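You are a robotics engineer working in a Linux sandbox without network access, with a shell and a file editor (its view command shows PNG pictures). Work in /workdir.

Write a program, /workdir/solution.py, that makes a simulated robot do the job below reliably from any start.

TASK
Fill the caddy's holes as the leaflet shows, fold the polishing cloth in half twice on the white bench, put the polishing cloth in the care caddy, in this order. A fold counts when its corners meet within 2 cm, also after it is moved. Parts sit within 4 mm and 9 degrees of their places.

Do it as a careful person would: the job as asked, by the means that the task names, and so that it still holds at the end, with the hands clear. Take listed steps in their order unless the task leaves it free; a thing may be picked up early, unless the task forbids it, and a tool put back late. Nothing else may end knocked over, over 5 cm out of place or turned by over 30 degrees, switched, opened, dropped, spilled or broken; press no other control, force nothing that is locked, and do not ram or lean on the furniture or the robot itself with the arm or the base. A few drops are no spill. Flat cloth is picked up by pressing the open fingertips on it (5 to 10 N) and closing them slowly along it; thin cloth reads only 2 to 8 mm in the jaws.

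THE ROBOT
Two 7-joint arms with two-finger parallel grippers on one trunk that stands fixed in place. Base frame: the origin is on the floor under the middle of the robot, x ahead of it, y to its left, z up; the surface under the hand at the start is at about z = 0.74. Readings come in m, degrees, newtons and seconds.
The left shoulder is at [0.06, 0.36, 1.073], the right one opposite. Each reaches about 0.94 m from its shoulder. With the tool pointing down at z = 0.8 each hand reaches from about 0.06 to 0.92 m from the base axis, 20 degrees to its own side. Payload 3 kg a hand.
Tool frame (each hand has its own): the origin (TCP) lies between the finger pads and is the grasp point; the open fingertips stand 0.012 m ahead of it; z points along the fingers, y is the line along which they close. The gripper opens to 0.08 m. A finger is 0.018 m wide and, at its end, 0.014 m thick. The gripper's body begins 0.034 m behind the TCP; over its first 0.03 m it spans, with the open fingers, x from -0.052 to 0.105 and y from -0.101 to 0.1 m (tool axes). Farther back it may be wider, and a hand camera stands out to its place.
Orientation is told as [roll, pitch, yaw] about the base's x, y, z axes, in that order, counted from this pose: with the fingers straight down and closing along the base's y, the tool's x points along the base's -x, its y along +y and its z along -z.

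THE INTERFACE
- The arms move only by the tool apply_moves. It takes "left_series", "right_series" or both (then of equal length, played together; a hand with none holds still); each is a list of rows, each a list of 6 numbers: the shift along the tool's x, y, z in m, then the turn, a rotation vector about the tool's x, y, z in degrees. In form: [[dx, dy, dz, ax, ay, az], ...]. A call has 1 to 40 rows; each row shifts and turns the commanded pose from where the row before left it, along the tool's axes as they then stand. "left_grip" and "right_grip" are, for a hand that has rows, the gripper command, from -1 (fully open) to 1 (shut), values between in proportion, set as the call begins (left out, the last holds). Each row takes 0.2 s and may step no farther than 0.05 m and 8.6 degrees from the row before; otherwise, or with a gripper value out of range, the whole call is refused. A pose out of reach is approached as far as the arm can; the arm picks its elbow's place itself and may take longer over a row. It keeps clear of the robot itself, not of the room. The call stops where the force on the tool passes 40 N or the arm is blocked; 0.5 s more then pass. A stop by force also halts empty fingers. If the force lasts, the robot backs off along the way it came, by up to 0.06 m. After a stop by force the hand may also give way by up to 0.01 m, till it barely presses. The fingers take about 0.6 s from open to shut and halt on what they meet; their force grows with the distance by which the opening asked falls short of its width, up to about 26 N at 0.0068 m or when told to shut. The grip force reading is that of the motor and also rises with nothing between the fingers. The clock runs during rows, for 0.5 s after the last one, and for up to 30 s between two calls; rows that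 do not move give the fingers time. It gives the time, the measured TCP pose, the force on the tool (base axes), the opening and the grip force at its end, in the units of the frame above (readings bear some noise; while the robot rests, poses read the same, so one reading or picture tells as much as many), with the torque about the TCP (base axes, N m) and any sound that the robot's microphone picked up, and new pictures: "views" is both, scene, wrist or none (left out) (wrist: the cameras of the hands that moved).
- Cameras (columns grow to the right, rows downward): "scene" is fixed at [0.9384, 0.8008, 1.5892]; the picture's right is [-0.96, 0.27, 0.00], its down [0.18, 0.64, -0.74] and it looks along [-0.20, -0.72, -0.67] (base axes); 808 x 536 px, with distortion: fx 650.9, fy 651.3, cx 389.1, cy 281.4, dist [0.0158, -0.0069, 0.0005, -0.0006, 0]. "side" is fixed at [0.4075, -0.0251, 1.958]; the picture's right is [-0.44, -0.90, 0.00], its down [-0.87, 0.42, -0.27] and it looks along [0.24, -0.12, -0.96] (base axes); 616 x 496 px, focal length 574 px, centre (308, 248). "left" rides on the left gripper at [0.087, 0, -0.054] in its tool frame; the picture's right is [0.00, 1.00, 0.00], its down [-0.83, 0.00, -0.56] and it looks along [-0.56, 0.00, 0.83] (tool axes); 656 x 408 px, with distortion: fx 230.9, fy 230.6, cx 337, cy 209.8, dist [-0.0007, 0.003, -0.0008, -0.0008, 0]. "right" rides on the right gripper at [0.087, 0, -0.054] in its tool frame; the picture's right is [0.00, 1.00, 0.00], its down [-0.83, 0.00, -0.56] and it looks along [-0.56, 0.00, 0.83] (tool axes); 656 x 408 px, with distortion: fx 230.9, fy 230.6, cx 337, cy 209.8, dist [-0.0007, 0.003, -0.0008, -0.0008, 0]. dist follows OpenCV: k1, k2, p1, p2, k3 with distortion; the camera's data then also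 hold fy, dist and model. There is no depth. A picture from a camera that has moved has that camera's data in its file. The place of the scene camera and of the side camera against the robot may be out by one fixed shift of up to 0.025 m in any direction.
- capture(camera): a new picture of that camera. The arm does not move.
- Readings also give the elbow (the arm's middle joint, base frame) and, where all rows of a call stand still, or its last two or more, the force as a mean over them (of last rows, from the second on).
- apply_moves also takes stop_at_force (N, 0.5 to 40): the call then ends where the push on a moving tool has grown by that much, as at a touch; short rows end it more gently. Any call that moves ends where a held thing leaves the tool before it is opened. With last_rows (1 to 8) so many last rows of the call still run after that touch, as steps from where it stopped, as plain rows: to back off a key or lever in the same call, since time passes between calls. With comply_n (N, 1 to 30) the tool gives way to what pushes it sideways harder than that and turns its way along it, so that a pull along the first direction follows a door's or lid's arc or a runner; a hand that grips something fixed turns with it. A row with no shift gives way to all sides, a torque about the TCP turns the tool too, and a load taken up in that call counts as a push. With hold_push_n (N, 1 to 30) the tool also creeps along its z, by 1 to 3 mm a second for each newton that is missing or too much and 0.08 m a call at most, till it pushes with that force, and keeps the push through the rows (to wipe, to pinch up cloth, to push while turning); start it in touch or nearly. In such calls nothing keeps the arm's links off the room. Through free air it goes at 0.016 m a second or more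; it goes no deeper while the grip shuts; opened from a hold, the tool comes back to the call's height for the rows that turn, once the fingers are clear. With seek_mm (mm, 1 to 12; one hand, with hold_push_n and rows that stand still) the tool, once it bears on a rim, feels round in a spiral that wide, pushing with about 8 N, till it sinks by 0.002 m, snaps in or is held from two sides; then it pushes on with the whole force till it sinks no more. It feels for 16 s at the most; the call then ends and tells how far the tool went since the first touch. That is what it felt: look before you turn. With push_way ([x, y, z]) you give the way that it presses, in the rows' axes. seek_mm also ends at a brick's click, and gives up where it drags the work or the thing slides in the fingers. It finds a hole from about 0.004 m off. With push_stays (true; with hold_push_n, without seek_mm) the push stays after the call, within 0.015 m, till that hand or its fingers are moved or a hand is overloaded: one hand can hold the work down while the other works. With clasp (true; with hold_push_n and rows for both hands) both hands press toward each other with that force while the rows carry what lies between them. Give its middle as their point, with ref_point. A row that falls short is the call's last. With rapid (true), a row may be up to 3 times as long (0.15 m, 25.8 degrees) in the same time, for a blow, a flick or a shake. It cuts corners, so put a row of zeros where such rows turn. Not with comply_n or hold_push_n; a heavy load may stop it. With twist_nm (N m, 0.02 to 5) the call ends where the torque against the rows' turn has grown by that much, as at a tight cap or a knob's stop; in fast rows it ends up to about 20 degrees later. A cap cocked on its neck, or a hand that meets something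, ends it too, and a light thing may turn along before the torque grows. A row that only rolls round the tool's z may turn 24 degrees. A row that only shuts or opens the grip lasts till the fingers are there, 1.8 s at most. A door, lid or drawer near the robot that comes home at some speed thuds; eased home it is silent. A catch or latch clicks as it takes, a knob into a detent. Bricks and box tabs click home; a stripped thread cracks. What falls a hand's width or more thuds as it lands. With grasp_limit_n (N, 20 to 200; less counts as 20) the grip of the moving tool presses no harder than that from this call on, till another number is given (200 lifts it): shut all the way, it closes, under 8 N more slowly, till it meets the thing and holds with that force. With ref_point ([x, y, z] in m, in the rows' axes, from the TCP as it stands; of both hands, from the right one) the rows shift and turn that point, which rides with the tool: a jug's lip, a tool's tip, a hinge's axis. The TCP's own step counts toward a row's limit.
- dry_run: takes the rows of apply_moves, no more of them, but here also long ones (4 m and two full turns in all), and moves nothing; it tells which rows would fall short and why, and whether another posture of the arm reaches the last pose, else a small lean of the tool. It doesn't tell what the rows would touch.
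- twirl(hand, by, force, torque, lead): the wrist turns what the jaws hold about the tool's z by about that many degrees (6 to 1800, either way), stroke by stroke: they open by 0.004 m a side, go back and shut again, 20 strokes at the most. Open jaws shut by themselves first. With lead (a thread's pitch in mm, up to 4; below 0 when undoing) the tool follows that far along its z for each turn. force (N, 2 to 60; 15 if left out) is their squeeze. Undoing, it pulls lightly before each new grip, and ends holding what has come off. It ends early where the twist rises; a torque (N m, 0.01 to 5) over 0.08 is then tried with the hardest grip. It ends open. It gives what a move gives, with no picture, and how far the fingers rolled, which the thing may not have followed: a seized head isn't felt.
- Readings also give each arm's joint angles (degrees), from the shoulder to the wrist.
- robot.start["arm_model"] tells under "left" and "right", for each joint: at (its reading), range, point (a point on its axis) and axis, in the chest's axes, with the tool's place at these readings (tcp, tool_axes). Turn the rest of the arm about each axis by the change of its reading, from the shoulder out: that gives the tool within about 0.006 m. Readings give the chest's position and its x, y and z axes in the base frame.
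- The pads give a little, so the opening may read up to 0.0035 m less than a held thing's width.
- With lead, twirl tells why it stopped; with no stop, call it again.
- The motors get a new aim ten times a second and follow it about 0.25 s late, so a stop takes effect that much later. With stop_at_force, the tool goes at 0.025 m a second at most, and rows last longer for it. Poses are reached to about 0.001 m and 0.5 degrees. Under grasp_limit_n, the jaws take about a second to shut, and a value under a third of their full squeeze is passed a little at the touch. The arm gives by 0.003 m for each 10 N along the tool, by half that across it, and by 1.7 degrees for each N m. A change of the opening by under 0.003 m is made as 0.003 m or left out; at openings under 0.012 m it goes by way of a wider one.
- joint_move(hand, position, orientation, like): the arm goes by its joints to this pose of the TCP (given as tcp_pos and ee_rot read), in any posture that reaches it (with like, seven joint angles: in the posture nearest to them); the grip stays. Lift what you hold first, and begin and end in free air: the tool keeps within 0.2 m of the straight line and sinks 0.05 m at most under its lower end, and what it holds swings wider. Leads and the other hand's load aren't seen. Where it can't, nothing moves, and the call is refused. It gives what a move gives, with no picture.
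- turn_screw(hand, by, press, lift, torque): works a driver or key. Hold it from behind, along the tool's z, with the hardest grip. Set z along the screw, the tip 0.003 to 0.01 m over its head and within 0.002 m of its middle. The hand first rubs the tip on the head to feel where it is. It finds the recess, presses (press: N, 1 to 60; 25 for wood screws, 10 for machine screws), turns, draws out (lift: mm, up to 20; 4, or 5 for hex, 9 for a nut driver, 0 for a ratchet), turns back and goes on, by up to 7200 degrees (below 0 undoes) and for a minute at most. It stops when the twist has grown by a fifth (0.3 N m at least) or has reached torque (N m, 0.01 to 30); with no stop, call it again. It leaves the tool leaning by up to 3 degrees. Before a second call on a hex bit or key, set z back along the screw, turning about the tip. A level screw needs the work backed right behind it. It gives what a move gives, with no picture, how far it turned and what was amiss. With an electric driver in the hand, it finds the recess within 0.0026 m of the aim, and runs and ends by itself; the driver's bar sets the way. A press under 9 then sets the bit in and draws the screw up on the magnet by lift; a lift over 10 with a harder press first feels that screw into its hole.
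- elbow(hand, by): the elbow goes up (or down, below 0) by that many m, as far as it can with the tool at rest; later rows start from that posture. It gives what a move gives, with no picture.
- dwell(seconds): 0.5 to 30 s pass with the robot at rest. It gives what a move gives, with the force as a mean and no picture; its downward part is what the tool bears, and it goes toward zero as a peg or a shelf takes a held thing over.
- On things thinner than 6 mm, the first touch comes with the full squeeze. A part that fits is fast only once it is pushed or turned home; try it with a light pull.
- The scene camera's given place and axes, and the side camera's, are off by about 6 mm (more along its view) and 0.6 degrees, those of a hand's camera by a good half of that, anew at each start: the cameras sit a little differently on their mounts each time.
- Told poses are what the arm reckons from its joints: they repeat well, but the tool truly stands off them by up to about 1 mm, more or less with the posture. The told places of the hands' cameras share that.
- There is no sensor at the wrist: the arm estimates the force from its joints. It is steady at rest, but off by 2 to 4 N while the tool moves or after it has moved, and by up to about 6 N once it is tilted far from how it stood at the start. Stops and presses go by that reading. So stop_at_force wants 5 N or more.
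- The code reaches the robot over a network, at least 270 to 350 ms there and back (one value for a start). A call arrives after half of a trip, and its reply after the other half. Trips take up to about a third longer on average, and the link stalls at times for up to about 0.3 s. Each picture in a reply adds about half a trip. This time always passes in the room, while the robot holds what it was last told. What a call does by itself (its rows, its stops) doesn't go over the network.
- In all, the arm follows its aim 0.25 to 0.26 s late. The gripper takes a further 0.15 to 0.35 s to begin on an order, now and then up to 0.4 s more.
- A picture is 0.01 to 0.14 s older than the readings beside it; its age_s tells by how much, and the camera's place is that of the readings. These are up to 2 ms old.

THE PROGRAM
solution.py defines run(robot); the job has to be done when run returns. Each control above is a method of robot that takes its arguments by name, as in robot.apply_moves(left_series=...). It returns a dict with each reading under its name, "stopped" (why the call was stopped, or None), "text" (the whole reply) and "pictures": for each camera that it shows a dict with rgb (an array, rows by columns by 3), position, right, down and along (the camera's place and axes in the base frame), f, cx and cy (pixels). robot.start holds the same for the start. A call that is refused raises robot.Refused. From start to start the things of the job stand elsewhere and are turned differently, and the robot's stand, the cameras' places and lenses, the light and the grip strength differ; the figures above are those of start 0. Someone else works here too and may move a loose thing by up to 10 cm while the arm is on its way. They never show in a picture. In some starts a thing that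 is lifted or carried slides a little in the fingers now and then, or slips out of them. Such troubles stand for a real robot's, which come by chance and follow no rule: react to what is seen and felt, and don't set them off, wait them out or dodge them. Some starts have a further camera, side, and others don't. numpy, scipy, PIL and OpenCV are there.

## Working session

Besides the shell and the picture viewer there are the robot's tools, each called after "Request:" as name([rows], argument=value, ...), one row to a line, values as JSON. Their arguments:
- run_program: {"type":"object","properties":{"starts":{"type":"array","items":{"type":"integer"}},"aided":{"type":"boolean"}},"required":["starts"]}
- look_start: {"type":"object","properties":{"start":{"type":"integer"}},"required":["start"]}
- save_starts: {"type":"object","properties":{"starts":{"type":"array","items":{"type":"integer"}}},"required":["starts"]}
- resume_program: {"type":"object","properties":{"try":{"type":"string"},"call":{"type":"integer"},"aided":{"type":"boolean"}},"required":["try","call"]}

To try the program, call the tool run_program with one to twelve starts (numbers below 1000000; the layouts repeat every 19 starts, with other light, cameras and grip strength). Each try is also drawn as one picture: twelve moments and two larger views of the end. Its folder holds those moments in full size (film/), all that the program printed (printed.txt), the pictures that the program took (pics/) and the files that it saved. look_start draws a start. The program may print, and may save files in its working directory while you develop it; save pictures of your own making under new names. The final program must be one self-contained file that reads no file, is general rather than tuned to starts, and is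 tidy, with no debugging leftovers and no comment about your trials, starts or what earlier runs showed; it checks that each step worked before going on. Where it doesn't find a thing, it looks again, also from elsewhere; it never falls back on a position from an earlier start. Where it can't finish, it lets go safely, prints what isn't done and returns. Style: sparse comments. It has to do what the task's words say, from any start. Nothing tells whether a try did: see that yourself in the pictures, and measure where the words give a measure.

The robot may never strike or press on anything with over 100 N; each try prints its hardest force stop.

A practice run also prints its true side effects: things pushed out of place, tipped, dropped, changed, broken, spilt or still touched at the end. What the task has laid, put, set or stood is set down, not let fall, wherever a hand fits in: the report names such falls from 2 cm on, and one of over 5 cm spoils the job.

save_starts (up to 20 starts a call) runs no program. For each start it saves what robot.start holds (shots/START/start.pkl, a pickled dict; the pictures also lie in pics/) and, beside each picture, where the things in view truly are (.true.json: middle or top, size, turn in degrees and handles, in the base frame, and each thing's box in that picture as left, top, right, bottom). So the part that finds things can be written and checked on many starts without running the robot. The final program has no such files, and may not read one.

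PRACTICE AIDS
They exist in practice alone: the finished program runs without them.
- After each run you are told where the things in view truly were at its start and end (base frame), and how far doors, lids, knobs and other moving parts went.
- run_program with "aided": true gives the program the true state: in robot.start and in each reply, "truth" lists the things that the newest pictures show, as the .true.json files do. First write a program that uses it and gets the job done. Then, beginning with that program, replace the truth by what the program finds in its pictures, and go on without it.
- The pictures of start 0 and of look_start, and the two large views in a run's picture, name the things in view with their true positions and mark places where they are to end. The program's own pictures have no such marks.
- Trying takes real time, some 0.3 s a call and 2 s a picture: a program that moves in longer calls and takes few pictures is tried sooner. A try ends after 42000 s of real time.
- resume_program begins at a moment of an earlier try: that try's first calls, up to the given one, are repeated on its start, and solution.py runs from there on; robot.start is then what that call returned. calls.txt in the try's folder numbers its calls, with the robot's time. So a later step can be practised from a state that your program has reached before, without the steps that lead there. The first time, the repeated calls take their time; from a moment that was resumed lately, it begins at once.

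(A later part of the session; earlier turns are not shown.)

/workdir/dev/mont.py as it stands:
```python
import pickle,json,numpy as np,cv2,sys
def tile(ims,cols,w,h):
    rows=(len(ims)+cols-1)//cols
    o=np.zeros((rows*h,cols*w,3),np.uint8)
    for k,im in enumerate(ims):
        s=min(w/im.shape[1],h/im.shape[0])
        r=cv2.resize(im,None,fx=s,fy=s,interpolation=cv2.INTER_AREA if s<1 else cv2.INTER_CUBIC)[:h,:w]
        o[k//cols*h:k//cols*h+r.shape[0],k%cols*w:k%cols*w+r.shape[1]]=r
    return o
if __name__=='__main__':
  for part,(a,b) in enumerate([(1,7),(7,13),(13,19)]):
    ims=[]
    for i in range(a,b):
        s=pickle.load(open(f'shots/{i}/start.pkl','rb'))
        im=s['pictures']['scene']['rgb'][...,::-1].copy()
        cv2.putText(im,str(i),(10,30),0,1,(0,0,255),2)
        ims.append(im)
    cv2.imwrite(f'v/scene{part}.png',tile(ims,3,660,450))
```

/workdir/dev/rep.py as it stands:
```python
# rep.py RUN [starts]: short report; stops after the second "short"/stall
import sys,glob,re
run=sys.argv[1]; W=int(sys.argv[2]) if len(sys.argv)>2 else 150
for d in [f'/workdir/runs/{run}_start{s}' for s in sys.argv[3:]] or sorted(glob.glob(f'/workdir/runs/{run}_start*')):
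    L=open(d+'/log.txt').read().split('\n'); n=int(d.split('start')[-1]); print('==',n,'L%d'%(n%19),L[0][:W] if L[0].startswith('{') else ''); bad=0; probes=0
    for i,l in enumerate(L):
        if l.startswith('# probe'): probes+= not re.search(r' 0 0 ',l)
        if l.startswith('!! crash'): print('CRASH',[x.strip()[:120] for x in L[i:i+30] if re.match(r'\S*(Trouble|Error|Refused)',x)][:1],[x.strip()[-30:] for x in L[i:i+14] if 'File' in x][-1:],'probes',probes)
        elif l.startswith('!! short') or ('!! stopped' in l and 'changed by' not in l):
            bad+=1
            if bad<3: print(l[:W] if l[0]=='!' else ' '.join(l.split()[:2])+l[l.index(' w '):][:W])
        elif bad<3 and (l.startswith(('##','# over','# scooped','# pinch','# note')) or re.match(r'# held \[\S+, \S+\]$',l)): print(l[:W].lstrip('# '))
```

Request:
run_program(starts=[779,780,783,784,785,786,787,788,790,791,794,797], aided=true)

```text
start 779: the program ran to its end; ended at 489 s after 180 calls; force stops 0; side effects: none; picture: runs/027_start779/film.png
truly, at the start (base frame, m): care caddy middle [0.638, -0.278, 0.758], turned -7.0 degrees; polish bottle middle [0.828, -0.116, 0.798], turned 39.0 degrees; oil bottle middle [0.828, -0.025, 0.791], turned 158.0 degrees; yellow wax crayon middle [0.697, -0.075, 0.776], turned 56.0 degrees; touch-up marker middle [0.55, -0.072, 0.794], turned -99.0 degrees; red wax crayon middle [0.752, -0.045, 0.776], turned -83.0 degrees; stencil brush middle [0.633, -0.085, 0.797], turned -99.0 degrees; polishing cloth middle [0.68, 0.175, 0.74], its own corners [[0.505, 0.312, 0.741], [0.543, 0.012, 0.741], [0.845, 0.044, 0.741], [0.807, 0.343, 0.741]], 100% lying open; white bench top [0.81, -0.015, 0.74], turned -90.0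 degrees; care caddy top [0.635, -0.307, 0.746], turned -7.0 degrees; marker holder middle [0.571, -0.075, 0.75], turned -99.0 degrees
truly, at the end (base frame, m): care caddy middle [0.638, -0.278, 0.758], turned -7.0 degrees; polish bottle middle [0.553, -0.166, 0.806], turned 13.0 degrees; oil bottle middle [0.605, -0.171, 0.799], turned -86.0 degrees; yellow wax crayon middle [0.757, -0.187, 0.784], turned 86.0 degrees; touch-up marker middle [0.648, -0.175, 0.796], turned -52.0 degrees; red wax crayon middle [0.718, -0.184, 0.784], turned 108.0 degrees; stencil brush middle [0.683, -0.179, 0.799], turned -176.0 degrees; polishing cloth middle [0.627, -0.312, 0.754], its own corners [[0.556, -0.245, 0.747], [0.565, -0.227, 0.747], [0.586, -0.229, 0.759], [0.559, -0.263, 0.747]], 25% lying open; white bench top [0.81, -0.015, 0.74], turned -90.0 degrees; care caddy top [0.635, -0.307, 0.746], turned -7.0 degrees

start 780: the program ran to its end; ended at 439 s after 160 calls; force stops 0; side effects: none; picture: runs/027_start780/film.png
truly, at the start (base frame, m): care caddy middle [0.578, -0.296, 0.758], turned -93.0 degrees; polish bottle middle [0.764, -0.227, 0.798], turned 81.0 degrees; oil bottle middle [0.773, -0.066, 0.791], turned -161.0 degrees; yellow wax crayon middle [0.415, -0.097, 0.776], turned 7.0 degrees; touch-up marker middle [0.584, -0.1, 0.794], turned -78.0 degrees; red wax crayon middle [0.666, -0.023, 0.776], turned 59.0 degrees; stencil brush middle [0.666, -0.082, 0.797], turned -78.0 degrees; polishing cloth middle [0.609, 0.206, 0.74], its own corners [[0.468, 0.377, 0.741], [0.439, 0.076, 0.741], [0.741, 0.042, 0.741], [0.769, 0.342, 0.741]], 100% lying open; white bench top [0.71, -0.015, 0.74], turned -90.0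 degrees; care caddy top [0.548, -0.294, 0.746], turned -93.0 degrees; marker holder middle [0.604, -0.096, 0.75], turned -78.0 degrees; care kit leaflet middle [0.934, -0.02, 0.873], turned -94.0 degrees
truly, at the end (base frame, m): care caddy middle [0.578, -0.296, 0.758], turned -93.0 degrees; polish bottle middle [0.686, -0.202, 0.806], turned 54.0 degrees; oil bottle middle [0.682, -0.256, 0.799], turned -133.0 degrees; yellow wax crayon middle [0.675, -0.408, 0.784], turned 36.0 degrees; touch-up marker middle [0.68, -0.299, 0.796], turned -47.0 degrees; red wax crayon middle [0.676, -0.371, 0.784], turned 39.0 degrees; stencil brush middle [0.678, -0.336, 0.799], turned -60.0 degrees; polishing cloth middle [0.548, -0.303, 0.749], its own corners [[0.476, -0.378, 0.747], [0.472, -0.37, 0.748], [0.481, -0.363, 0.751], [0.475, -0.369, 0.747]], 27% lying open; white bench top [0.71, -0.015, 0.74], turned -90.0 degrees; care caddy top [0.548, -0.294, 0.746], turned -93.0 degrees; leg foot middle [0.75, 0.62, 0.773], turned -90.0 degrees; leg foot middle [0.75, 0.71, 0.773], turned -90.0 degrees

start 783: the program ran to its end; ended at 410 s after 152 calls; force stops 0; side effects: none; picture: runs/027_start783/film.png
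truly, at the start (base frame, m): care caddy middle [0.667, -0.408, 0.758], turned -79.0 degrees; polish bottle middle [0.798, -0.17, 0.798], turned 131.0 degrees; oil bottle middle [0.729, -0.186, 0.791], turned -92.0 degrees; yellow wax crayon middle [0.49, -0.123, 0.776], turned 145.0 degrees; touch-up marker middle [0.587, -0.194, 0.794], turned -100.0 degrees; red wax crayon middle [0.573, -0.129, 0.776], turned -161.0 degrees; stencil brush middle [0.67, -0.209, 0.797], turned -100.0 degrees; polishing cloth middle [0.68, 0.073, 0.74], its own corners [[0.531, 0.237, 0.741], [0.517, -0.065, 0.741], [0.82, -0.084, 0.741], [0.833, 0.217, 0.741]], 100% lying open; white bench top [0.81, -0.115, 0.74], turned -90.0 degrees; care caddy top [0.638, -0.414, 0.746], turned -79.0 degrees; marker holder middle [0.608, -0.198, 0.75], turned -100.0 degrees
truly, at the end (base frame, m): care caddy middle [0.667, -0.408, 0.758], turned -79.0 degrees; polish bottle middle [0.749, -0.291, 0.806], turned 102.0 degrees; oil bottle middle [0.758, -0.344, 0.799], turned -116.0 degrees; yellow wax crayon middle [0.787, -0.495, 0.784], turned 168.0 degrees; touch-up marker middle [0.767, -0.387, 0.796], turned -120.0 degrees; red wax crayon middle [0.78, -0.459, 0.784], turned -173.0 degrees; stencil brush middle [0.773, -0.422, 0.799], turned -90.0 degrees; polishing cloth middle [0.63, -0.408, 0.749], its own corners [[0.687, -0.315, 0.747], [0.685, -0.323, 0.748], [0.679, -0.326, 0.75], [0.689, -0.33, 0.747]], 27% lying open; white bench top [0.81, -0.115, 0.74], turned -90.0 degrees; care caddy top [0.638, -0.414, 0.746], turned -79.0 degrees; marker holder middle [0.608, -0.198, 0.75], turned -100.0 degrees; leg foot middle [0.85, 0.52, 0.773], turned -90.0 degrees

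start 784: the program ran to its end; ended at 412 s after 154 calls; force stops 0; side effects: none; picture: runs/027_start784/film.png
truly, at the start (base frame, m): care caddy middle [0.618, -0.276, 0.758], turned -90.0 degrees; polish bottle middle [0.761, -0.083, 0.798], turned 133.0 degrees; oil bottle middle [0.808, -0.174, 0.791], turned 85.0 degrees; yellow wax crayon middle [0.691, -0.034, 0.776], turned 66.0 degrees; touch-up marker middle [0.55, -0.062, 0.794], turned -104.0 degrees; red wax crayon middle [0.674, 0.017, 0.777], turned 117.0 degrees; stencil brush middle [0.632, -0.082, 0.797], turned -104.0 degrees; polishing cloth middle [0.676, 0.149, 0.74], its own corners [[0.51, 0.296, 0.741], [0.529, -0.006, 0.741], [0.832, 0.007, 0.741], [0.813, 0.309, 0.741]], 100% lying open; white bench top [0.81, -0.015, 0.74], turned -90.0 degrees; care caddy top [0.588, -0.277, 0.746], turned -90.0 degrees; marker holder middle [0.57, -0.067, 0.75], turned -104.0 degrees
truly, at the end (base frame, m): care caddy middle [0.618, -0.276, 0.758], turned -90.0 degrees; polish bottle middle [0.72, -0.177, 0.806], turned 107.0 degrees; oil bottle middle [0.72, -0.231, 0.799], turned 122.0 degrees; yellow wax crayon middle [0.721, -0.383, 0.784], turned 87.0 degrees; touch-up marker middle [0.72, -0.273, 0.796], turned -129.0 degrees; red wax crayon middle [0.722, -0.346, 0.784], turned -121.0 degrees; stencil brush middle [0.719, -0.31, 0.799], turned -97.0 degrees; polishing cloth middle [0.58, -0.268, 0.752], its own corners [[0.648, -0.184, 0.747], [0.653, -0.2, 0.749], [0.649, -0.216, 0.751], [0.639, -0.194, 0.748]], 25% lying open; white bench top [0.81, -0.015, 0.74], turned -90.0 degrees; care caddy top [0.588, -0.277, 0.746], turned -90.0 degrees

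start 785: the program ran to its end; ended at 832 s after 362 calls; force stops 0; side effects: none; picture: runs/027_start785/film.png
truly, at the start (base frame, m): care caddy middle [0.621, -0.385, 0.758], turned -177.0 degrees; polish bottle middle [0.683, -0.168, 0.798], turned 58.0 degrees; oil bottle middle [0.779, -0.141, 0.791], turned 28.0 degrees; yellow wax crayon middle [0.446, -0.258, 0.776], turned -115.0 degrees; touch-up marker middle [0.495, -0.168, 0.794], turned -100.0 degrees; red wax crayon middle [0.795, -0.281, 0.776], turned 128.0 degrees; stencil brush middle [0.578, -0.182, 0.797], turned -100.0 degrees; polishing cloth middle [0.634, 0.094, 0.74], its own corners [[0.47, 0.243, 0.741], [0.485, -0.059, 0.741], [0.789, -0.049, 0.741], [0.773, 0.252, 0.741]], 100% lying open; white bench top [0.76, -0.115, 0.74], turned -90.0 degrees; care caddy top [0.62, -0.356, 0.746], turned -177.0 degrees; marker holder middle [0.516, -0.171, 0.75], turned -100.0 degrees
truly, at the end (base frame, m): care caddy middle [0.622, -0.385, 0.758], turned -177.0 degrees; polish bottle middle [0.725, -0.482, 0.806], turned 10.0 degrees; oil bottle middle [0.669, -0.486, 0.799], turned 35.0 degrees; yellow wax crayon middle [0.517, -0.491, 0.784], turned -98.0 degrees; touch-up marker middle [0.629, -0.486, 0.796], turned -75.0 degrees; red wax crayon middle [0.557, -0.489, 0.784], turned -154.0 degrees; stencil brush middle [0.592, -0.488, 0.799], turned -74.0 degrees; polishing cloth middle [0.463, 0.041, 0.743], its own corners [[0.393, 0.116, 0.728], [0.393, 0.131, 0.737], [0.435, 0.05, 0.744], [0.393, 0.089, 0.733]], 28% lying open; white bench top [0.76, -0.115, 0.74], turned -90.0 degrees; care caddy top [0.62, -0.356, 0.746], turned -177.0 degrees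; leg foot middle [0.8, 0.52, 0.773], turned -90.0 degrees; leg foot middle [0.8, 0.61, 0.773], turned -90.0 degrees; leg tube middle [0.75, 0.692, 0.784], turned -90.0 degrees; marker holder middle [0.516, -0.171, 0.75], turned -100.0 degrees
Stopped: the folded cloth could not be gripped. Not done: put the cloth in the caddy.

start 786: the program ran to its end; ended at 167 s after 36 calls; force stops 0; side effects: care polish on the floor; picture: runs/027_start786/film.png
truly, at the start (base frame, m): care caddy middle [0.661, -0.372, 0.758], turned 84.0 degrees; polish bottle middle [0.88, -0.255, 0.798], turned 144.0 degrees; oil bottle middle [0.804, -0.138, 0.791], turned 165.0 degrees; yellow wax crayon middle [0.605, -0.071, 0.776], turned -74.0 degrees; touch-up marker middle [0.578, -0.158, 0.794], turned -96.0 degrees; red wax crayon middle [0.504, -0.078, 0.776], turned 168.0 degrees; stencil brush middle [0.662, -0.166, 0.797], turned -96.0 degrees; polishing cloth middle [0.691, 0.116, 0.74], its own corners [[0.513, 0.248, 0.741], [0.558, -0.05, 0.741], [0.859, -0.012, 0.741], [0.814, 0.287, 0.741]], 100% lying open; white bench top [0.81, -0.065, 0.74], turned -90.0 degrees; care caddy top [0.69, -0.375, 0.746], turned 84.0 degrees; marker holder middle [0.599, -0.16, 0.75], turned -96.0 degrees
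truly, at the end (base frame, m): care caddy middle [0.661, -0.372, 0.758], turned 84.0 degrees; polish bottle middle [0.374, -0.478, 0.021], turned 84.0 degrees; oil bottle middle [0.804, -0.138, 0.791], turned 165.0 degrees; yellow wax crayon middle [0.605, -0.071, 0.776], turned -74.0 degrees; touch-up marker middle [0.578, -0.158, 0.794], turned -96.0 degrees; red wax crayon middle [0.504, -0.078, 0.776], turned 168.0 degrees; stencil brush middle [0.662, -0.166, 0.797], turned -96.0 degrees; polishing cloth middle [0.691, 0.116, 0.74], its own corners [[0.513, 0.248, 0.741], [0.558, -0.05, 0.741], [0.859, -0.012, 0.741], [0.814, 0.287, 0.741]], 100% lying open; white bench top [0.81, -0.065, 0.74], turned -90.0 degrees; care caddy top [0.69, -0.375, 0.746], turned 84.0 degrees
Stopped: the polish bottle was not found. Not done: fill the caddy's holes; fold the cloth once; fold the cloth a second time; put the cloth in the caddy.

start 787: the program ran to its end; ended at 438 s after 155 calls; force stops 0; side effects: none; picture: runs/027_start787/film.png
truly, at the start (base frame, m): care caddy middle [0.611, -0.185, 0.758], turned -104.0 degrees; polish bottle middle [0.784, 0.058, 0.798], turned -114.0 degrees; oil bottle middle [0.702, 0.076, 0.791], turned -169.0 degrees; yellow wax crayon middle [0.445, 0.161, 0.776], turned 165.0 degrees; touch-up marker middle [0.566, 0.012, 0.794], turned -86.0 degrees; red wax crayon middle [0.518, 0.066, 0.776], turned 115.0 degrees; stencil brush middle [0.649, 0.017, 0.797], turned -86.0 degrees; polishing cloth middle [0.645, 0.283, 0.74], its own corners [[0.485, 0.436, 0.741], [0.492, 0.134, 0.741], [0.796, 0.136, 0.741], [0.788, 0.438, 0.741]], 100% lying open; white bench top [0.76, 0.085, 0.74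], turned -90.0 degrees; care caddy top [0.582, -0.178, 0.746], turned -104.0 degrees; marker holder middle [0.587, 0.013, 0.75], turned -86.0 degrees
truly, at the end (base frame, m): care caddy middle [0.611, -0.185, 0.758], turned -104.0 degrees; polish bottle middle [0.734, -0.112, 0.806], turned -144.0 degrees; oil bottle middle [0.722, -0.166, 0.799], turned 163.0 degrees; yellow wax crayon middle [0.684, -0.313, 0.784], turned -175.0 degrees; touch-up marker middle [0.71, -0.207, 0.796], turned -58.0 degrees; red wax crayon middle [0.693, -0.278, 0.784], turned 90.0 degrees; stencil brush middle [0.702, -0.241, 0.799], turned -67.0 degrees; polishing cloth middle [0.579, -0.182, 0.749], its own corners [[0.499, -0.251, 0.747], [0.496, -0.243, 0.749], [0.505, -0.244, 0.75], [0.503, -0.24, 0.747]], 27% lying open; white bench top [0.76, 0.085, 0.74], turned -90.0 degrees; care caddy top [0.582, -0.178, 0.746], turned -104.0 degrees

start 788: the program ran to its end; ended at 385 s after 137 calls; force stops 0; side effects: none; picture: runs/027_start788/film.png
truly, at the start (base frame, m): care caddy middle [0.601, -0.373, 0.758], turned 4.0 degrees; polish bottle middle [0.801, -0.081, 0.798], turned -130.0 degrees; oil bottle middle [0.8, -0.24, 0.791], turned -90.0 degrees; yellow wax crayon middle [0.447, -0.034, 0.776], turned -164.0 degrees; touch-up marker middle [0.523, -0.111, 0.794], turned -106.0 degrees; red wax crayon middle [0.666, -0.098, 0.776], turned 88.0 degrees; stencil brush middle [0.603, -0.135, 0.797], turned -106.0 degrees; polishing cloth middle [0.628, 0.166, 0.74], its own corners [[0.452, 0.301, 0.741], [0.493, 0.001, 0.741], [0.794, 0.036, 0.741], [0.753, 0.335, 0.741]], 100% lying open; white bench top [0.76, -0.065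, 0.74], turned -90.0 degrees; care caddy top [0.603, -0.403, 0.746], turned 4.0 degrees; marker holder middle [0.543, -0.117, 0.75], turned -106.0 degrees
truly, at the end (base frame, m): care caddy middle [0.601, -0.373, 0.758], turned 4.0 degrees; polish bottle middle [0.496, -0.277, 0.806], turned -160.0 degrees; oil bottle middle [0.551, -0.274, 0.799], turned 60.0 degrees; yellow wax crayon middle [0.702, -0.263, 0.784], turned -136.0 degrees; touch-up marker middle [0.592, -0.271, 0.796], turned -85.0 degrees; red wax crayon middle [0.664, -0.267, 0.784], turned 114.0 degrees; stencil brush middle [0.628, -0.269, 0.799], turned -79.0 degrees; polishing cloth middle [0.456, 0.245, 0.744], its own corners [[0.581, 0.258, 0.741], [0.506, 0.365, 0.741], [0.517, 0.3, 0.749], [0.545, 0.248, 0.741]], 37% lying open; white bench top [0.76, -0.065, 0.74], turned -90.0 degrees; care caddy top [0.603, -0.403, 0.746], turned 4.0 degrees; leg foot middle [0.8, 0.57, 0.773], turned -90.0 degrees; leg foot middle [0.8, 0.66, 0.773], turned -90.0 degrees
Stopped: the second fold did not come out even. Not done: put the cloth in the caddy.

start 790: the program ran to its end; ended at 449 s after 166 calls; force stops 0; side effects: none; picture: runs/027_start790/film.png
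truly, at the start (base frame, m): care caddy middle [0.601, -0.304, 0.758], turned 61.0 degrees; polish bottle middle [0.65, -0.037, 0.798], turned 97.0 degrees; oil bottle middle [0.759, -0.04, 0.791], turned 121.0 degrees; yellow wax crayon middle [0.749, 0.025, 0.776], turned -169.0 degrees; touch-up marker middle [0.447, -0.072, 0.794], turned -91.0 degrees; red wax crayon middle [0.592, -0.094, 0.776], turned -167.0 degrees; stencil brush middle [0.531, -0.073, 0.797], turned -91.0 degrees; polishing cloth middle [0.576, 0.149, 0.74], its own corners [[0.41, 0.296, 0.741], [0.429, -0.006, 0.741], [0.732, 0.007, 0.741], [0.714, 0.309, 0.741]], 100% lying open; white bench top [0.71, -0.015, 0.74], turned -90.0 degrees; care caddy top [0.627, -0.318, 0.746], turned 61.0 degrees; marker holder middle [0.468, -0.072, 0.75], turned -91.0 degrees
truly, at the end (base frame, m): care caddy middle [0.601, -0.304, 0.758], turned 61.0 degrees; polish bottle middle [0.463, -0.34, 0.806], turned 71.0 degrees; oil bottle middle [0.49, -0.292, 0.799], turned 66.0 degrees; yellow wax crayon middle [0.564, -0.159, 0.784], turned 114.0 degrees; touch-up marker middle [0.511, -0.255, 0.796], turned -65.0 degrees; red wax crayon middle [0.545, -0.194, 0.784], turned -155.0 degrees; stencil brush middle [0.527, -0.225, 0.799], turned -67.0 degrees; polishing cloth middle [0.626, -0.329, 0.749], its own corners [[0.528, -0.363, 0.748], [0.528, -0.355, 0.748], [0.534, -0.357, 0.749], [0.535, -0.356, 0.747]], 27% lying open; white bench top [0.71, -0.015, 0.74], turned -90.0 degrees; care caddy top [0.627, -0.318, 0.746], turned 61.0 degrees; leg foot middle [0.75, 0.62, 0.773], turned -90.0 degrees; leg foot middle [0.75, 0.71, 0.773], turned -90.0 degrees

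start 791: the program ran to its end; ended at 300 s after 109 calls; force stops 0; side effects: none; picture: runs/027_start791/film.png
truly, at the start (base frame, m): care caddy middle [0.47, -0.315, 0.758], turned -92.0 degrees; polish bottle middle [0.659, -0.123, 0.798], turned 7.0 degrees; oil bottle middle [0.596, -0.125, 0.791], turned -52.0 degrees; yellow wax crayon middle [0.331, -0.103, 0.776], turned 123.0 degrees; touch-up marker middle [0.438, -0.139, 0.794], turned -86.0 degrees; red wax crayon middle [0.39, -0.075, 0.776], turned -10.0 degrees; stencil brush middle [0.522, -0.133, 0.797], turned -86.0 degrees; polishing cloth middle [0.502, 0.105, 0.74], its own corners [[0.347, 0.263, 0.741], [0.344, -0.039, 0.741], [0.648, -0.047, 0.741], [0.65, 0.255, 0.741]], 100% lying open; white bench top [0.66, -0.065, 0.74], turned -90.0 degrees; care caddy top [0.441, -0.314, 0.746], turned -92.0 degrees; marker holder middle [0.459, -0.137, 0.75], turned -86.0 degrees; care kit leaflet middle [0.86, -0.177, 0.873], turned -80.0 degrees
truly, at the end (base frame, m): care caddy middle [0.47, -0.315, 0.758], turned -92.0 degrees; polish bottle middle [0.575, -0.219, 0.806], turned -20.0 degrees; oil bottle middle [0.574, -0.275, 0.799], turned -77.0 degrees; yellow wax crayon middle [0.568, -0.426, 0.784], turned 72.0 degrees; touch-up marker middle [0.571, -0.316, 0.796], turned -62.0 degrees; red wax crayon middle [0.57, -0.389, 0.784], turned -64.0 degrees; stencil brush middle [0.57, -0.353, 0.799], turned -80.0 degrees; polishing cloth middle [0.444, 0.026, 0.742], its own corners [[0.61, 0.09, 0.741], [0.309, 0.112, 0.741], [0.296, 0.102, 0.737], [0.594, 0.081, 0.741]], 52% lying open; white bench top [0.66, -0.065, 0.74], turned -90.0 degrees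; care caddy top [0.44, -0.314, 0.746], turned -92.0 degrees; leg foot middle [0.7, 0.57, 0.773], turned -90.0 degrees; leg foot middle [0.7, 0.66, 0.773], turned -90.0 degrees; leg foot middle [0.79, 0.57, 0.773], turned -90.0 degrees; leg tube middle [0.65, 0.742, 0.784], turned -90.0 degrees; foot holder middle [0.745, 0.615, 0.751], turned -90.0 degrees; leg foot middle [0.79, 0.66, 0.773], turned -90.0 degrees
Stopped: the first fold did not come out even. Not done: fold the cloth a second time; put the cloth in the caddy.

start 794: the program ran to its end; ended at 817 s after 313 calls; force stops 1, the hardest at 40 N; side effects: none; picture: runs/027_start794/film.png
truly, at the start (base frame, m): care caddy middle [0.543, -0.198, 0.758], turned -91.0 degrees; polish bottle middle [0.727, -0.121, 0.798], turned 41.0 degrees; oil bottle middle [0.698, 0.069, 0.791], turned -158.0 degrees; yellow wax crayon middle [0.565, 0.069, 0.776], turned 110.0 degrees; touch-up marker middle [0.552, -0.02, 0.794], turned -94.0 degrees; red wax crayon middle [0.462, 0.052, 0.776], turned 53.0 degrees; stencil brush middle [0.636, -0.026, 0.797], turned -94.0 degrees; polishing cloth middle [0.576, 0.249, 0.74], its own corners [[0.41, 0.396, 0.741], [0.429, 0.094, 0.741], [0.732, 0.107, 0.741], [0.714, 0.409, 0.741]], 100% lying open; white bench top [0.71, 0.085, 0.74], turned -90.0 degrees; care caddy top [0.513, -0.198, 0.746], turned -91.0 degrees; marker holder middle [0.573, -0.022, 0.75], turned -94.0 degrees; care kit leaflet middle [0.899, 0.011, 0.873], turned -89.0 degrees
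truly, at the end (base frame, m): care caddy middle [0.543, -0.198, 0.758], turned -91.0 degrees; polish bottle middle [0.647, -0.1, 0.806], turned 14.0 degrees; oil bottle middle [0.647, -0.156, 0.799], turned -102.0 degrees; yellow wax crayon middle [0.644, -0.307, 0.784], turned 15.0 degrees; touch-up marker middle [0.644, -0.198, 0.796], turned -23.0 degrees; red wax crayon middle [0.643, -0.27, 0.784], turned -3.0 degrees; stencil brush middle [0.645, -0.233, 0.799], turned 118.0 degrees; polishing cloth middle [0.423, 0.142, 0.745], its own corners [[0.345, 0.214, 0.738], [0.353, 0.224, 0.741], [0.399, 0.238, 0.741], [0.359, 0.19, 0.74]], 28% lying open; white bench top [0.71, 0.085, 0.74], turned -90.0 degrees; care caddy top [0.513, -0.198, 0.746], turned -91.0 degrees; leg foot middle [0.75, 0.72, 0.773], turned -90.0 degrees
Stopped: the folded cloth could not be gripped. Not done: put the cloth in the caddy.

start 797: the program ran to its end; ended at 305 s after 108 calls; force stops 0; side effects: none; picture: runs/027_start797/film.png
truly, at the start (base frame, m): care caddy middle [0.737, -0.353, 0.758], turned -176.0 degrees; polish bottle middle [0.884, -0.129, 0.798], turned 94.0 degrees; oil bottle middle [0.794, -0.152, 0.791], turned 64.0 degrees; yellow wax crayon middle [0.565, -0.243, 0.776], turned -90.0 degrees; touch-up marker middle [0.623, -0.159, 0.794], turned -91.0 degrees; red wax crayon middle [0.591, -0.109, 0.776], turned 43.0 degrees; stencil brush middle [0.707, -0.161, 0.797], turned -91.0 degrees; polishing cloth middle [0.751, 0.087, 0.74], its own corners [[0.582, 0.23, 0.741], [0.607, -0.071, 0.741], [0.91, -0.051, 0.741], [0.885, 0.25, 0.741]], 100% lying open; white bench top [0.86, -0.115, 0.74], turned -90.0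 degrees; care caddy top [0.734, -0.324, 0.746], turned -176.0 degrees; marker holder middle [0.644, -0.159, 0.75], turned -91.0 degrees
truly, at the end (base frame, m): care caddy middle [0.737, -0.353, 0.758], turned -176.0 degrees; polish bottle middle [0.842, -0.448, 0.806], turned 38.0 degrees; oil bottle middle [0.787, -0.451, 0.799], turned 92.0 degrees; yellow wax crayon middle [0.636, -0.463, 0.784], turned -70.0 degrees; touch-up marker middle [0.748, -0.454, 0.796], turned -109.0 degrees; red wax crayon middle [0.675, -0.46, 0.784], turned 99.0 degrees; stencil brush middle [0.711, -0.457, 0.799], turned -69.0 degrees; polishing cloth middle [0.747, 0.099, 0.742], its own corners [[0.613, 0.26, 0.741], [0.596, -0.043, 0.741], [0.893, -0.046, 0.741], [0.869, 0.255, 0.741]], 95% lying open; white bench top [0.86, -0.115, 0.74], turned -90.0 degrees; care caddy top [0.734, -0.324, 0.746], turned -176.0 degrees
Stopped: the cloth does not lie flat. Not done: fold the cloth once; fold the cloth a second time; put the cloth in the caddy.
```

```bash
cd /workdir; python dev/rep.py 027 170 | cut -c1-170 | awk '/^==/{n=0} /^(edge|scooped \[[0-9.]*\]$)/{if(n++>3)next} !/^(lifted|down|hung|scooped4|clock)/{print}'
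```

```text
== 779 L0 {'BIAS': 0.0065}
flat [[-2,0],[-1,-1],[0,1],[-1,1]]
held [2.0, 1.6]
strip near [[-2,1,-1],[-16,-10,-7]] far [[2,0,-1],[-13,-7,-1]] over [3,17] seen [[-24,-139],[278,-174],[296,-24]] 163
over [16.0, 21.0] skew -5.8 edge err 0.2
strip near [[-3,0,-1],[-17,-11,-7]] far [[1,-1,-1],[-14,-8,-1]] over [3,17] seen [[-22,-139],[278,-175],[296,-24]] 164
over [15.0, 21.0] skew -5.7 edge err 0.2
strip near [[-3,1,-1],[-17,-10,-7]] far [[2,0,-1],[-13,-7,-1]] over [3,17] seen [[-26,-135],[278,-175],[296,-25]] 163
over [15.0, 21.0] skew -6.1 edge err 0.2
strip near [[0,1,-2],[-11,-11,-11]] far [[1,0,-1],[-13,-8,-1]] over [11,22] seen [[-12,-140],[287,-165],[301,-13]] 157
over [19.0, 21.0] skew -3.6 edge err 0.2
scooped [2.8, 2.2]
scooped [[285,7,-1],[4,18,24],[9,-1,12],[270,0,-1]] 0.775 0.49 D 282
landed [[-6,1,-1],[-25,1,28],[-25,-17,16],[-21,-7,-2]] 0.78 0.24 D 35
square [[15,9,0],[29,10,0],[30,-11,15],[0,0,0]] 0.76 0.28 D 35
edge 15.3 skew -6.4 [[-14,36,-2],[-12,50,-2],[8,46,14],[-7,20,-2]] 0.76 0.28 D 34
edge 20.0 skew -7.5 [[-20,35,-6],[-18,50,-4],[1,46,14],[-13,20,-5]] 0.76 0.28 D 35
scooped [3.6]
END [-81.2, -73.6] [72.2, 88.5] 0 [[-3,18,6],[6,36,6],[27,34,18],[0,0,6]] 0.773 0.25 D 45
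== 780 L1 {}
flat [[0,1],[0,0],[4,-1],[2,0]]
held [1.9, 1.9]
strip near [[-3,0,-1],[-13,-14,-6]] far [[0,0,-1],[-12,-8,-1]] over [12,22] seen [[-20,-150],[293,-152],[299,-1]] 128
over [22.0, 21.0] skew -0.3 edge err 2.1
scooped [2.2, 2.2]
scooped [[279,26,-1],[5,11,23],[4,-2,24],[282,8,-1]] 0.772 0.49 D 279
landed [[1,1,-1],[-28,-5,28],[-28,-18,29],[5,-17,-1]] 0.777 0.26 D 46
square [[-3,18,0],[1,10,1],[-7,-1,3],[0,0,0]] 0.768 0.27 D 20
edge 17.8 skew 0.3 [[-23,43,-3],[-16,47,0],[-6,38,2],[-5,45,-2]] 0.768 0.27 D 18
edge 20.6 skew -0.4 [[-26,47,-3],[-19,51,0],[-10,42,2],[-8,49,-2]] 0.766 0.26 D 18
scooped [3.6]
END [-75.9, -70.7] [75.1, 87.6] -180 [[1,-9,6],[-3,-1,7],[6,6,10],[0,0,6]] 0.77 0.27 D 16
== 783 L4 {}
flat [[-1,-1],[-1,-1],[0,-1],[2,0]]
held [2.1, 2.0]
strip near [[2,0,-1],[-4,-8,-6]] far [[1,1,-1],[-9,-8,-1]] over [13,19] seen [[-15,-152],[300,-151],[304,0]] 105
over [18.0, 20.0] skew 0.0 edge err 0.7
scooped [2.2, 2.2]
scooped [[292,18,-1],[5,13,22],[5,5,23],[286,7,-1]] 0.77 0.51 D 288
landed [[6,1,-1],[-24,-5,27],[-24,-13,28],[4,-15,-1]] 0.774 0.25 D 44
square [[2,15,0],[0,11,1],[-5,7,2],[0,0,0]] 0.76 0.27 D 15
edge 19.9 skew 0.5 [[-25,48,-5],[-20,45,-2],[-17,40,0],[-10,46,-2]] 0.76 0.26 D 15
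scooped [3.6]
END [-86.4, -72.8] [67.5, 82.6] 0 [[-2,15,6],[-4,7,7],[-10,4,9],[0,0,6]] 0.767 0.27 D 15
== 784 L5 {'BIAS': 0.0035}
flat [[1,-1],[0,-1],[0,0],[2,-1]]
held [1.9, 1.8]
strip near [[-6,2,-1],[-16,-16,-6]] far [[1,1,-1],[-12,-6,-1]] over [13,23] seen [[-23,-153],[289,-155],[297,-2]] 156
over [22.0, 21.0] skew -0.4 edge err 1.8
scooped [2.2, 1.9]
scooped [[285,21,-1],[4,13,23],[2,-4,26],[282,8,-1]] 0.771 0.49 D 285
landed [[4,2,-1],[-27,-3,28],[-27,-21,33],[2,-12,-1]] 0.776 0.26 D 51
square [[3,14,0],[2,10,1],[0,-7,3],[0,0,0]] 0.766 0.27 D 21
edge 21.9 skew 0.1 [[-25,48,-4],[-22,47,-2],[-6,44,1],[-12,44,-2]] 0.767 0.26 D 20
scooped [3.3]
END [-82.0, -74.0] [65.0, 87.0] 0 [[9,10,6],[14,-6,8],[10,-22,10],[0,0,7]] 0.767 0.25 D 32
== 785 L6 {'BIAS': 0.0065}
carry polish w 0.0 63.8 J [-2, 28, -2, 98, 1, 54, 42] !! stopped in row 8 (right hand): the held thing left the tool; the commanded pose is now the measured one 
!! short carry polish bottle [([-0.9, -0.2, -5.2], 0)]
flat [[-3,-2],[-1,-1],[-2,-1],[-1,0]]
held [1.9, 1.8]
strip near [[3,0,-1],[-14,-37,-20]] far [[2,1,-1],[-23,-4,-1]] over [9,26] seen [[-16,-157],[292,-160],[304,-9]] 104
over [11.0, 18.0] skew -1.2 edge err -0.8
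strip near [[3,1,-1],[-14,-36,-20]] far [[3,1,-1],[-22,-4,-1]] over [9,26] seen [[-16,-156],[292,-160],[303,-9]] 103
over [11.0, 18.0] skew -1.2 edge err -0.8
strip near [[2,1,-1],[-15,-36,-20]] far [[3,1,-1],[-22,-4,-1]] over [9,26] seen [[-17,-157],[292,-159],[303,-8]] 103
over [10.7, 18.7] skew -1.0 edge err -0.8
strip near [[2,0,-1],[-15,-37,-19]] far [[3,1,-1],[-22,-4,-1]] over [9,26] seen [[-17,-157],[292,-160],[303,-9]] 104
over [10.7, 18.7] skew -1.2 edge err -0.8
strip near [[2,1,-2],[-8,-36,-27]] far [[3,1,-1],[-21,-4,-1]] over [15,25] seen [[-17,-151],[289,-162],[302,-10]] 104
over [15.9, 14.9] skew -2.0 edge err -0.8
scooped [3.8, 1.6]
scooped [[294,6,-1],[8,15,17],[-16,-30,-29],[270,2,-1]] 0.77 0.52 D 313
landed [[4,3,-1],[-21,-2,22],[-74,-58,1],[-24,-2,-1]] 0.776 0.25 D 99
square [[27,5,0],[41,-2,1],[-35,-50,2],[0,0,0]] 0.764 0.29 D 90
edge 24.0 skew -1.2 [[-23,35,-12],[-18,48,-2],[23,-30,2],[-20,8,-10]] 0.763 0.28 D 88
edge 22.5 skew -0.6 [[-22,35,-9],[-16,48,-1],[26,-30,1],[-18,8,-8]] 0.762 0.27 D 89
scooped [2.6]
edge 20.2 skew -0.3 [[-18,33,-15],[-18,49,-3],[27,-29,1],[-17,7,-9]] 0.762 0.28 D 90
CRASH ['<run_path>.Trouble: the folded cloth could not be gripped'] ['py", line 1351, in take_square'] probes 17
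== 786 L7 {}
carry polish w 0.0 65.9 J [-49, -10, 32, 148, 47, 33, -88] !! stopped in row 16 (right hand): the held thing left the tool; the commanded pose is now the measured one 
CRASH ['<run_path>.Trouble: the polish bottle was not found'] ['ution.py", line 851, in search'] probes 0
== 787 L8 {'BIAS': 0.0035}
flat [[-3,-1],[-3,-2],[2,-2],[0,-2]]
held [2.0, 2.0]
strip near [[2,0,-1],[-4,-8,-6]] far [[1,1,-1],[-8,-6,-1]] over [12,18] seen [[-13,-153],[297,-152],[304,-2]] 236
over [19.0, 19.0] skew -0.1 edge err 1.4
scooped [2.2, 2.2]
scooped [[294,16,-1],[5,13,22],[5,4,22],[287,8,-1]] 0.772 0.51 D 290
landed [[3,1,0],[-24,-4,28],[-25,-12,28],[0,-11,-1]] 0.778 0.26 D 42
square [[3,12,1],[4,8,2],[-1,4,3],[0,0,0]] 0.759 0.28 D 12
edge 18.1 skew 1.1 [[-22,48,-2],[-18,49,0],[-15,43,1],[-10,46,-2]] 0.759 0.27 D 12
scooped [3.2]
END [-80.8, -81.5] [85.1, 87.6] -180 [[-4,-11,6],[-7,-3,8],[2,-4,9],[0,0,6]] 0.766 0.27 D 12
== 788 L9 {'BIAS': 0.005}
flat [[-2,-1],[-2,0],[-1,0],[-1,0]]
held [2.0, 1.8]
strip near [[3,0,-1],[-22,-68,-14]] far [[2,0,-1],[-31,-3,-1]] over [8,33] seen [[-6,-169],[294,-159],[302,-8]] 118
over [10.0, 15.0] skew 0.2 edge err -0.0
strip near [[1,0,-2],[-18,-69,-23]] far [[3,0,-1],[-30,-4,-1]] over [17,36] seen [[-4,-170],[294,-158],[302,-7]] 122
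over [17.6, 16.6] skew 0.5 edge err -0.0
scooped [10.4, 1.5]
scooped [[292,9,-1],[7,11,20],[-12,-81,-18],[260,5,-1]] 0.773 0.5 D 317
landed [[84,-107,-1],[-25,-5,25],[-62,-112,10],[47,-117,-1]] 0.784 0.34 D 152
square [[36,10,0],[-39,117,0],[-28,52,8],[0,0,0]] 0.767 0.37 D 131
CRASH ['<run_path>.Trouble: the second fold did not come out even'] ['py", line 1335, in take_square'] probes 0
== 790 L11 {'BIAS': 0.0035}
flat [[-1,1],[0,0],[0,0],[1,0]]
held [2.1, 2.1]
strip near [[2,-1,-1],[-4,-8,-6]] far [[0,0,-1],[-11,-9,-1]] over [12,18] seen [[-13,-153],[300,-152],[306,0]] 140
over [18.0, 19.0] skew 0.1 edge err 1.9
scooped [2.4, 2.4]
scooped [[294,18,-1],[6,10,22],[5,4,21],[284,7,-1]] 0.771 0.51 D 290
landed [[0,-1,-1],[-22,-7,26],[-22,-13,26],[-5,-15,-1]] 0.776 0.26 D 37
square [[5,14,0],[8,8,2],[3,4,3],[0,0,0]] 0.76 0.27 D 15
edge 16.5 skew 0.0 [[-21,46,-2],[-16,48,1],[-12,44,2],[-7,42,-2]] 0.76 0.27 D 15
edge 16.5 skew 0.4 [[-21,46,-2],[-16,48,0],[-14,43,1],[-7,41,-2]] 0.76 0.27 D 15
edge 22.3 skew -0.3 [[-27,46,-7],[-22,49,-3],[-20,44,-1],[-13,42,-4]] 0.76 0.27 D 15
scooped [3.6]
END [-81.9, -70.0] [76.5, 87.1] 0 [[-7,-7,7],[-7,1,7],[-1,-1,8],[0,0,6]] 0.766 0.27 D 10
== 791 L12 {'BIAS': 0.0065}
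flat [[-2,0],[-1,-1],[-1,0],[1,0]]
held [2.0, 1.6]
strip near [[0,1,-1],[-13,-9,-5]] far [[2,0,-1],[-14,-9,-1]] over [1,14] seen [[-27,-111],[280,-172],[299,-21]] 111
CRASH ['<run_path>.Trouble: the first fold did not come out even'] ['py", line 1292, in second_fold'] probes 0
== 794 L15 {'BIAS': 0.005}
carry yellow w 0.0 202.6 J [34, 22, -2, 110, 1, 49, -32] !! stopped in row 6 (right hand): the held thing left the tool; the commanded pose is now the measured one ['hear
flat [[-1,0],[-1,-1],[0,-1],[0,0]]
held [2.0, 1.3]
strip near [[-1,1,0],[-24,-37,-11]] far [[1,1,-1],[-26,-4,-1]] over [3,26] seen [[-13,-158],[287,-166],[302,-16]] 213
over [7.0, 16.0] skew -2.2 edge err 3.1
strip near [[0,0,-1],[-15,-38,-23]] far [[0,0,-1],[-25,-7,-1]] over [13,28] seen [[-5,-164],[291,-159],[303,-8]] 210
over [16.9, 24.9] skew -0.3 edge err 3.1
scooped [3.3, 1.5]
scooped [[289,-1,-1],[7,14,19],[-14,-41,-29],[264,-6,-1]] 0.776 0.48 D 307
landed [[-15,8,-1],[-23,-3,23],[-67,-58,2],[-37,-3,-2]] 0.781 0.23 D 84
square [[23,11,0],[34,0,0],[54,-40,0],[0,0,0]] 0.771 0.28 D 67
edge 20.3 skew -5.0 [[-23,38,-4],[-11,48,-1],[32,61,-1],[-16,14,-3]] 0.768 0.27 D 67
scooped [2.9]
edge 19.8 skew -4.8 [[-21,37,-4],[-12,47,-1],[33,61,-1],[-14,12,-2]] 0.768 0.27 D 68
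scooped [2.6]
CRASH ['<run_path>.Trouble: the folded cloth could not be gripped'] ['py", line 1351, in take_square'] probes 3
== 797 L18 {'BIAS': 0.0065}
flat [[-1,0],[-1,-2],[1,-5],[0,1]]
held [1.8, 1.7]
hoist l w 0.0018 283.0 J [-34, 75, 64, 86, -71, 67, -42] !! stopped in row 3 (right hand): the held thing left the tool; the commanded pose is now the measured one 
hoist r w 0.0 283.0 J [-5, 79, 58, 58, -62, 70, -50] !! stopped in row 3 (right hand): the held thing left the tool; the commanded pose is now the measured one 
pinch again
flat [[-2,-1],[-1,-1],[-1,-1],[0,0]]
CRASH ['<run_path>.Trouble: the cloth does not lie flat'] ['py", line 1200, in lift_middle'] probes 0
```

```bash
cd /workdir; python dev/tags.py v/s27.png 4 400 027 strip:right:0:130.20.560.388 779 780 783 784 785 787 788 790 791 794; python dev/tags.py v/s27b.png 2 600 027 flat:right:0,flat:right:-1 797; python - <<'EOF'
import cv2,numpy as np
a=cv2.imread('/workdir/v/s27.png'); b=cv2.imread('/workdir/v/s27b.png'); h=a.shape[0]//3
a[2*h:,800:]=cv2.resize(b,(800,a.shape[0]-2*h)); cv2.imwrite('/workdir/v/s27.png',a)
EOF
```

```text
(no output)
```

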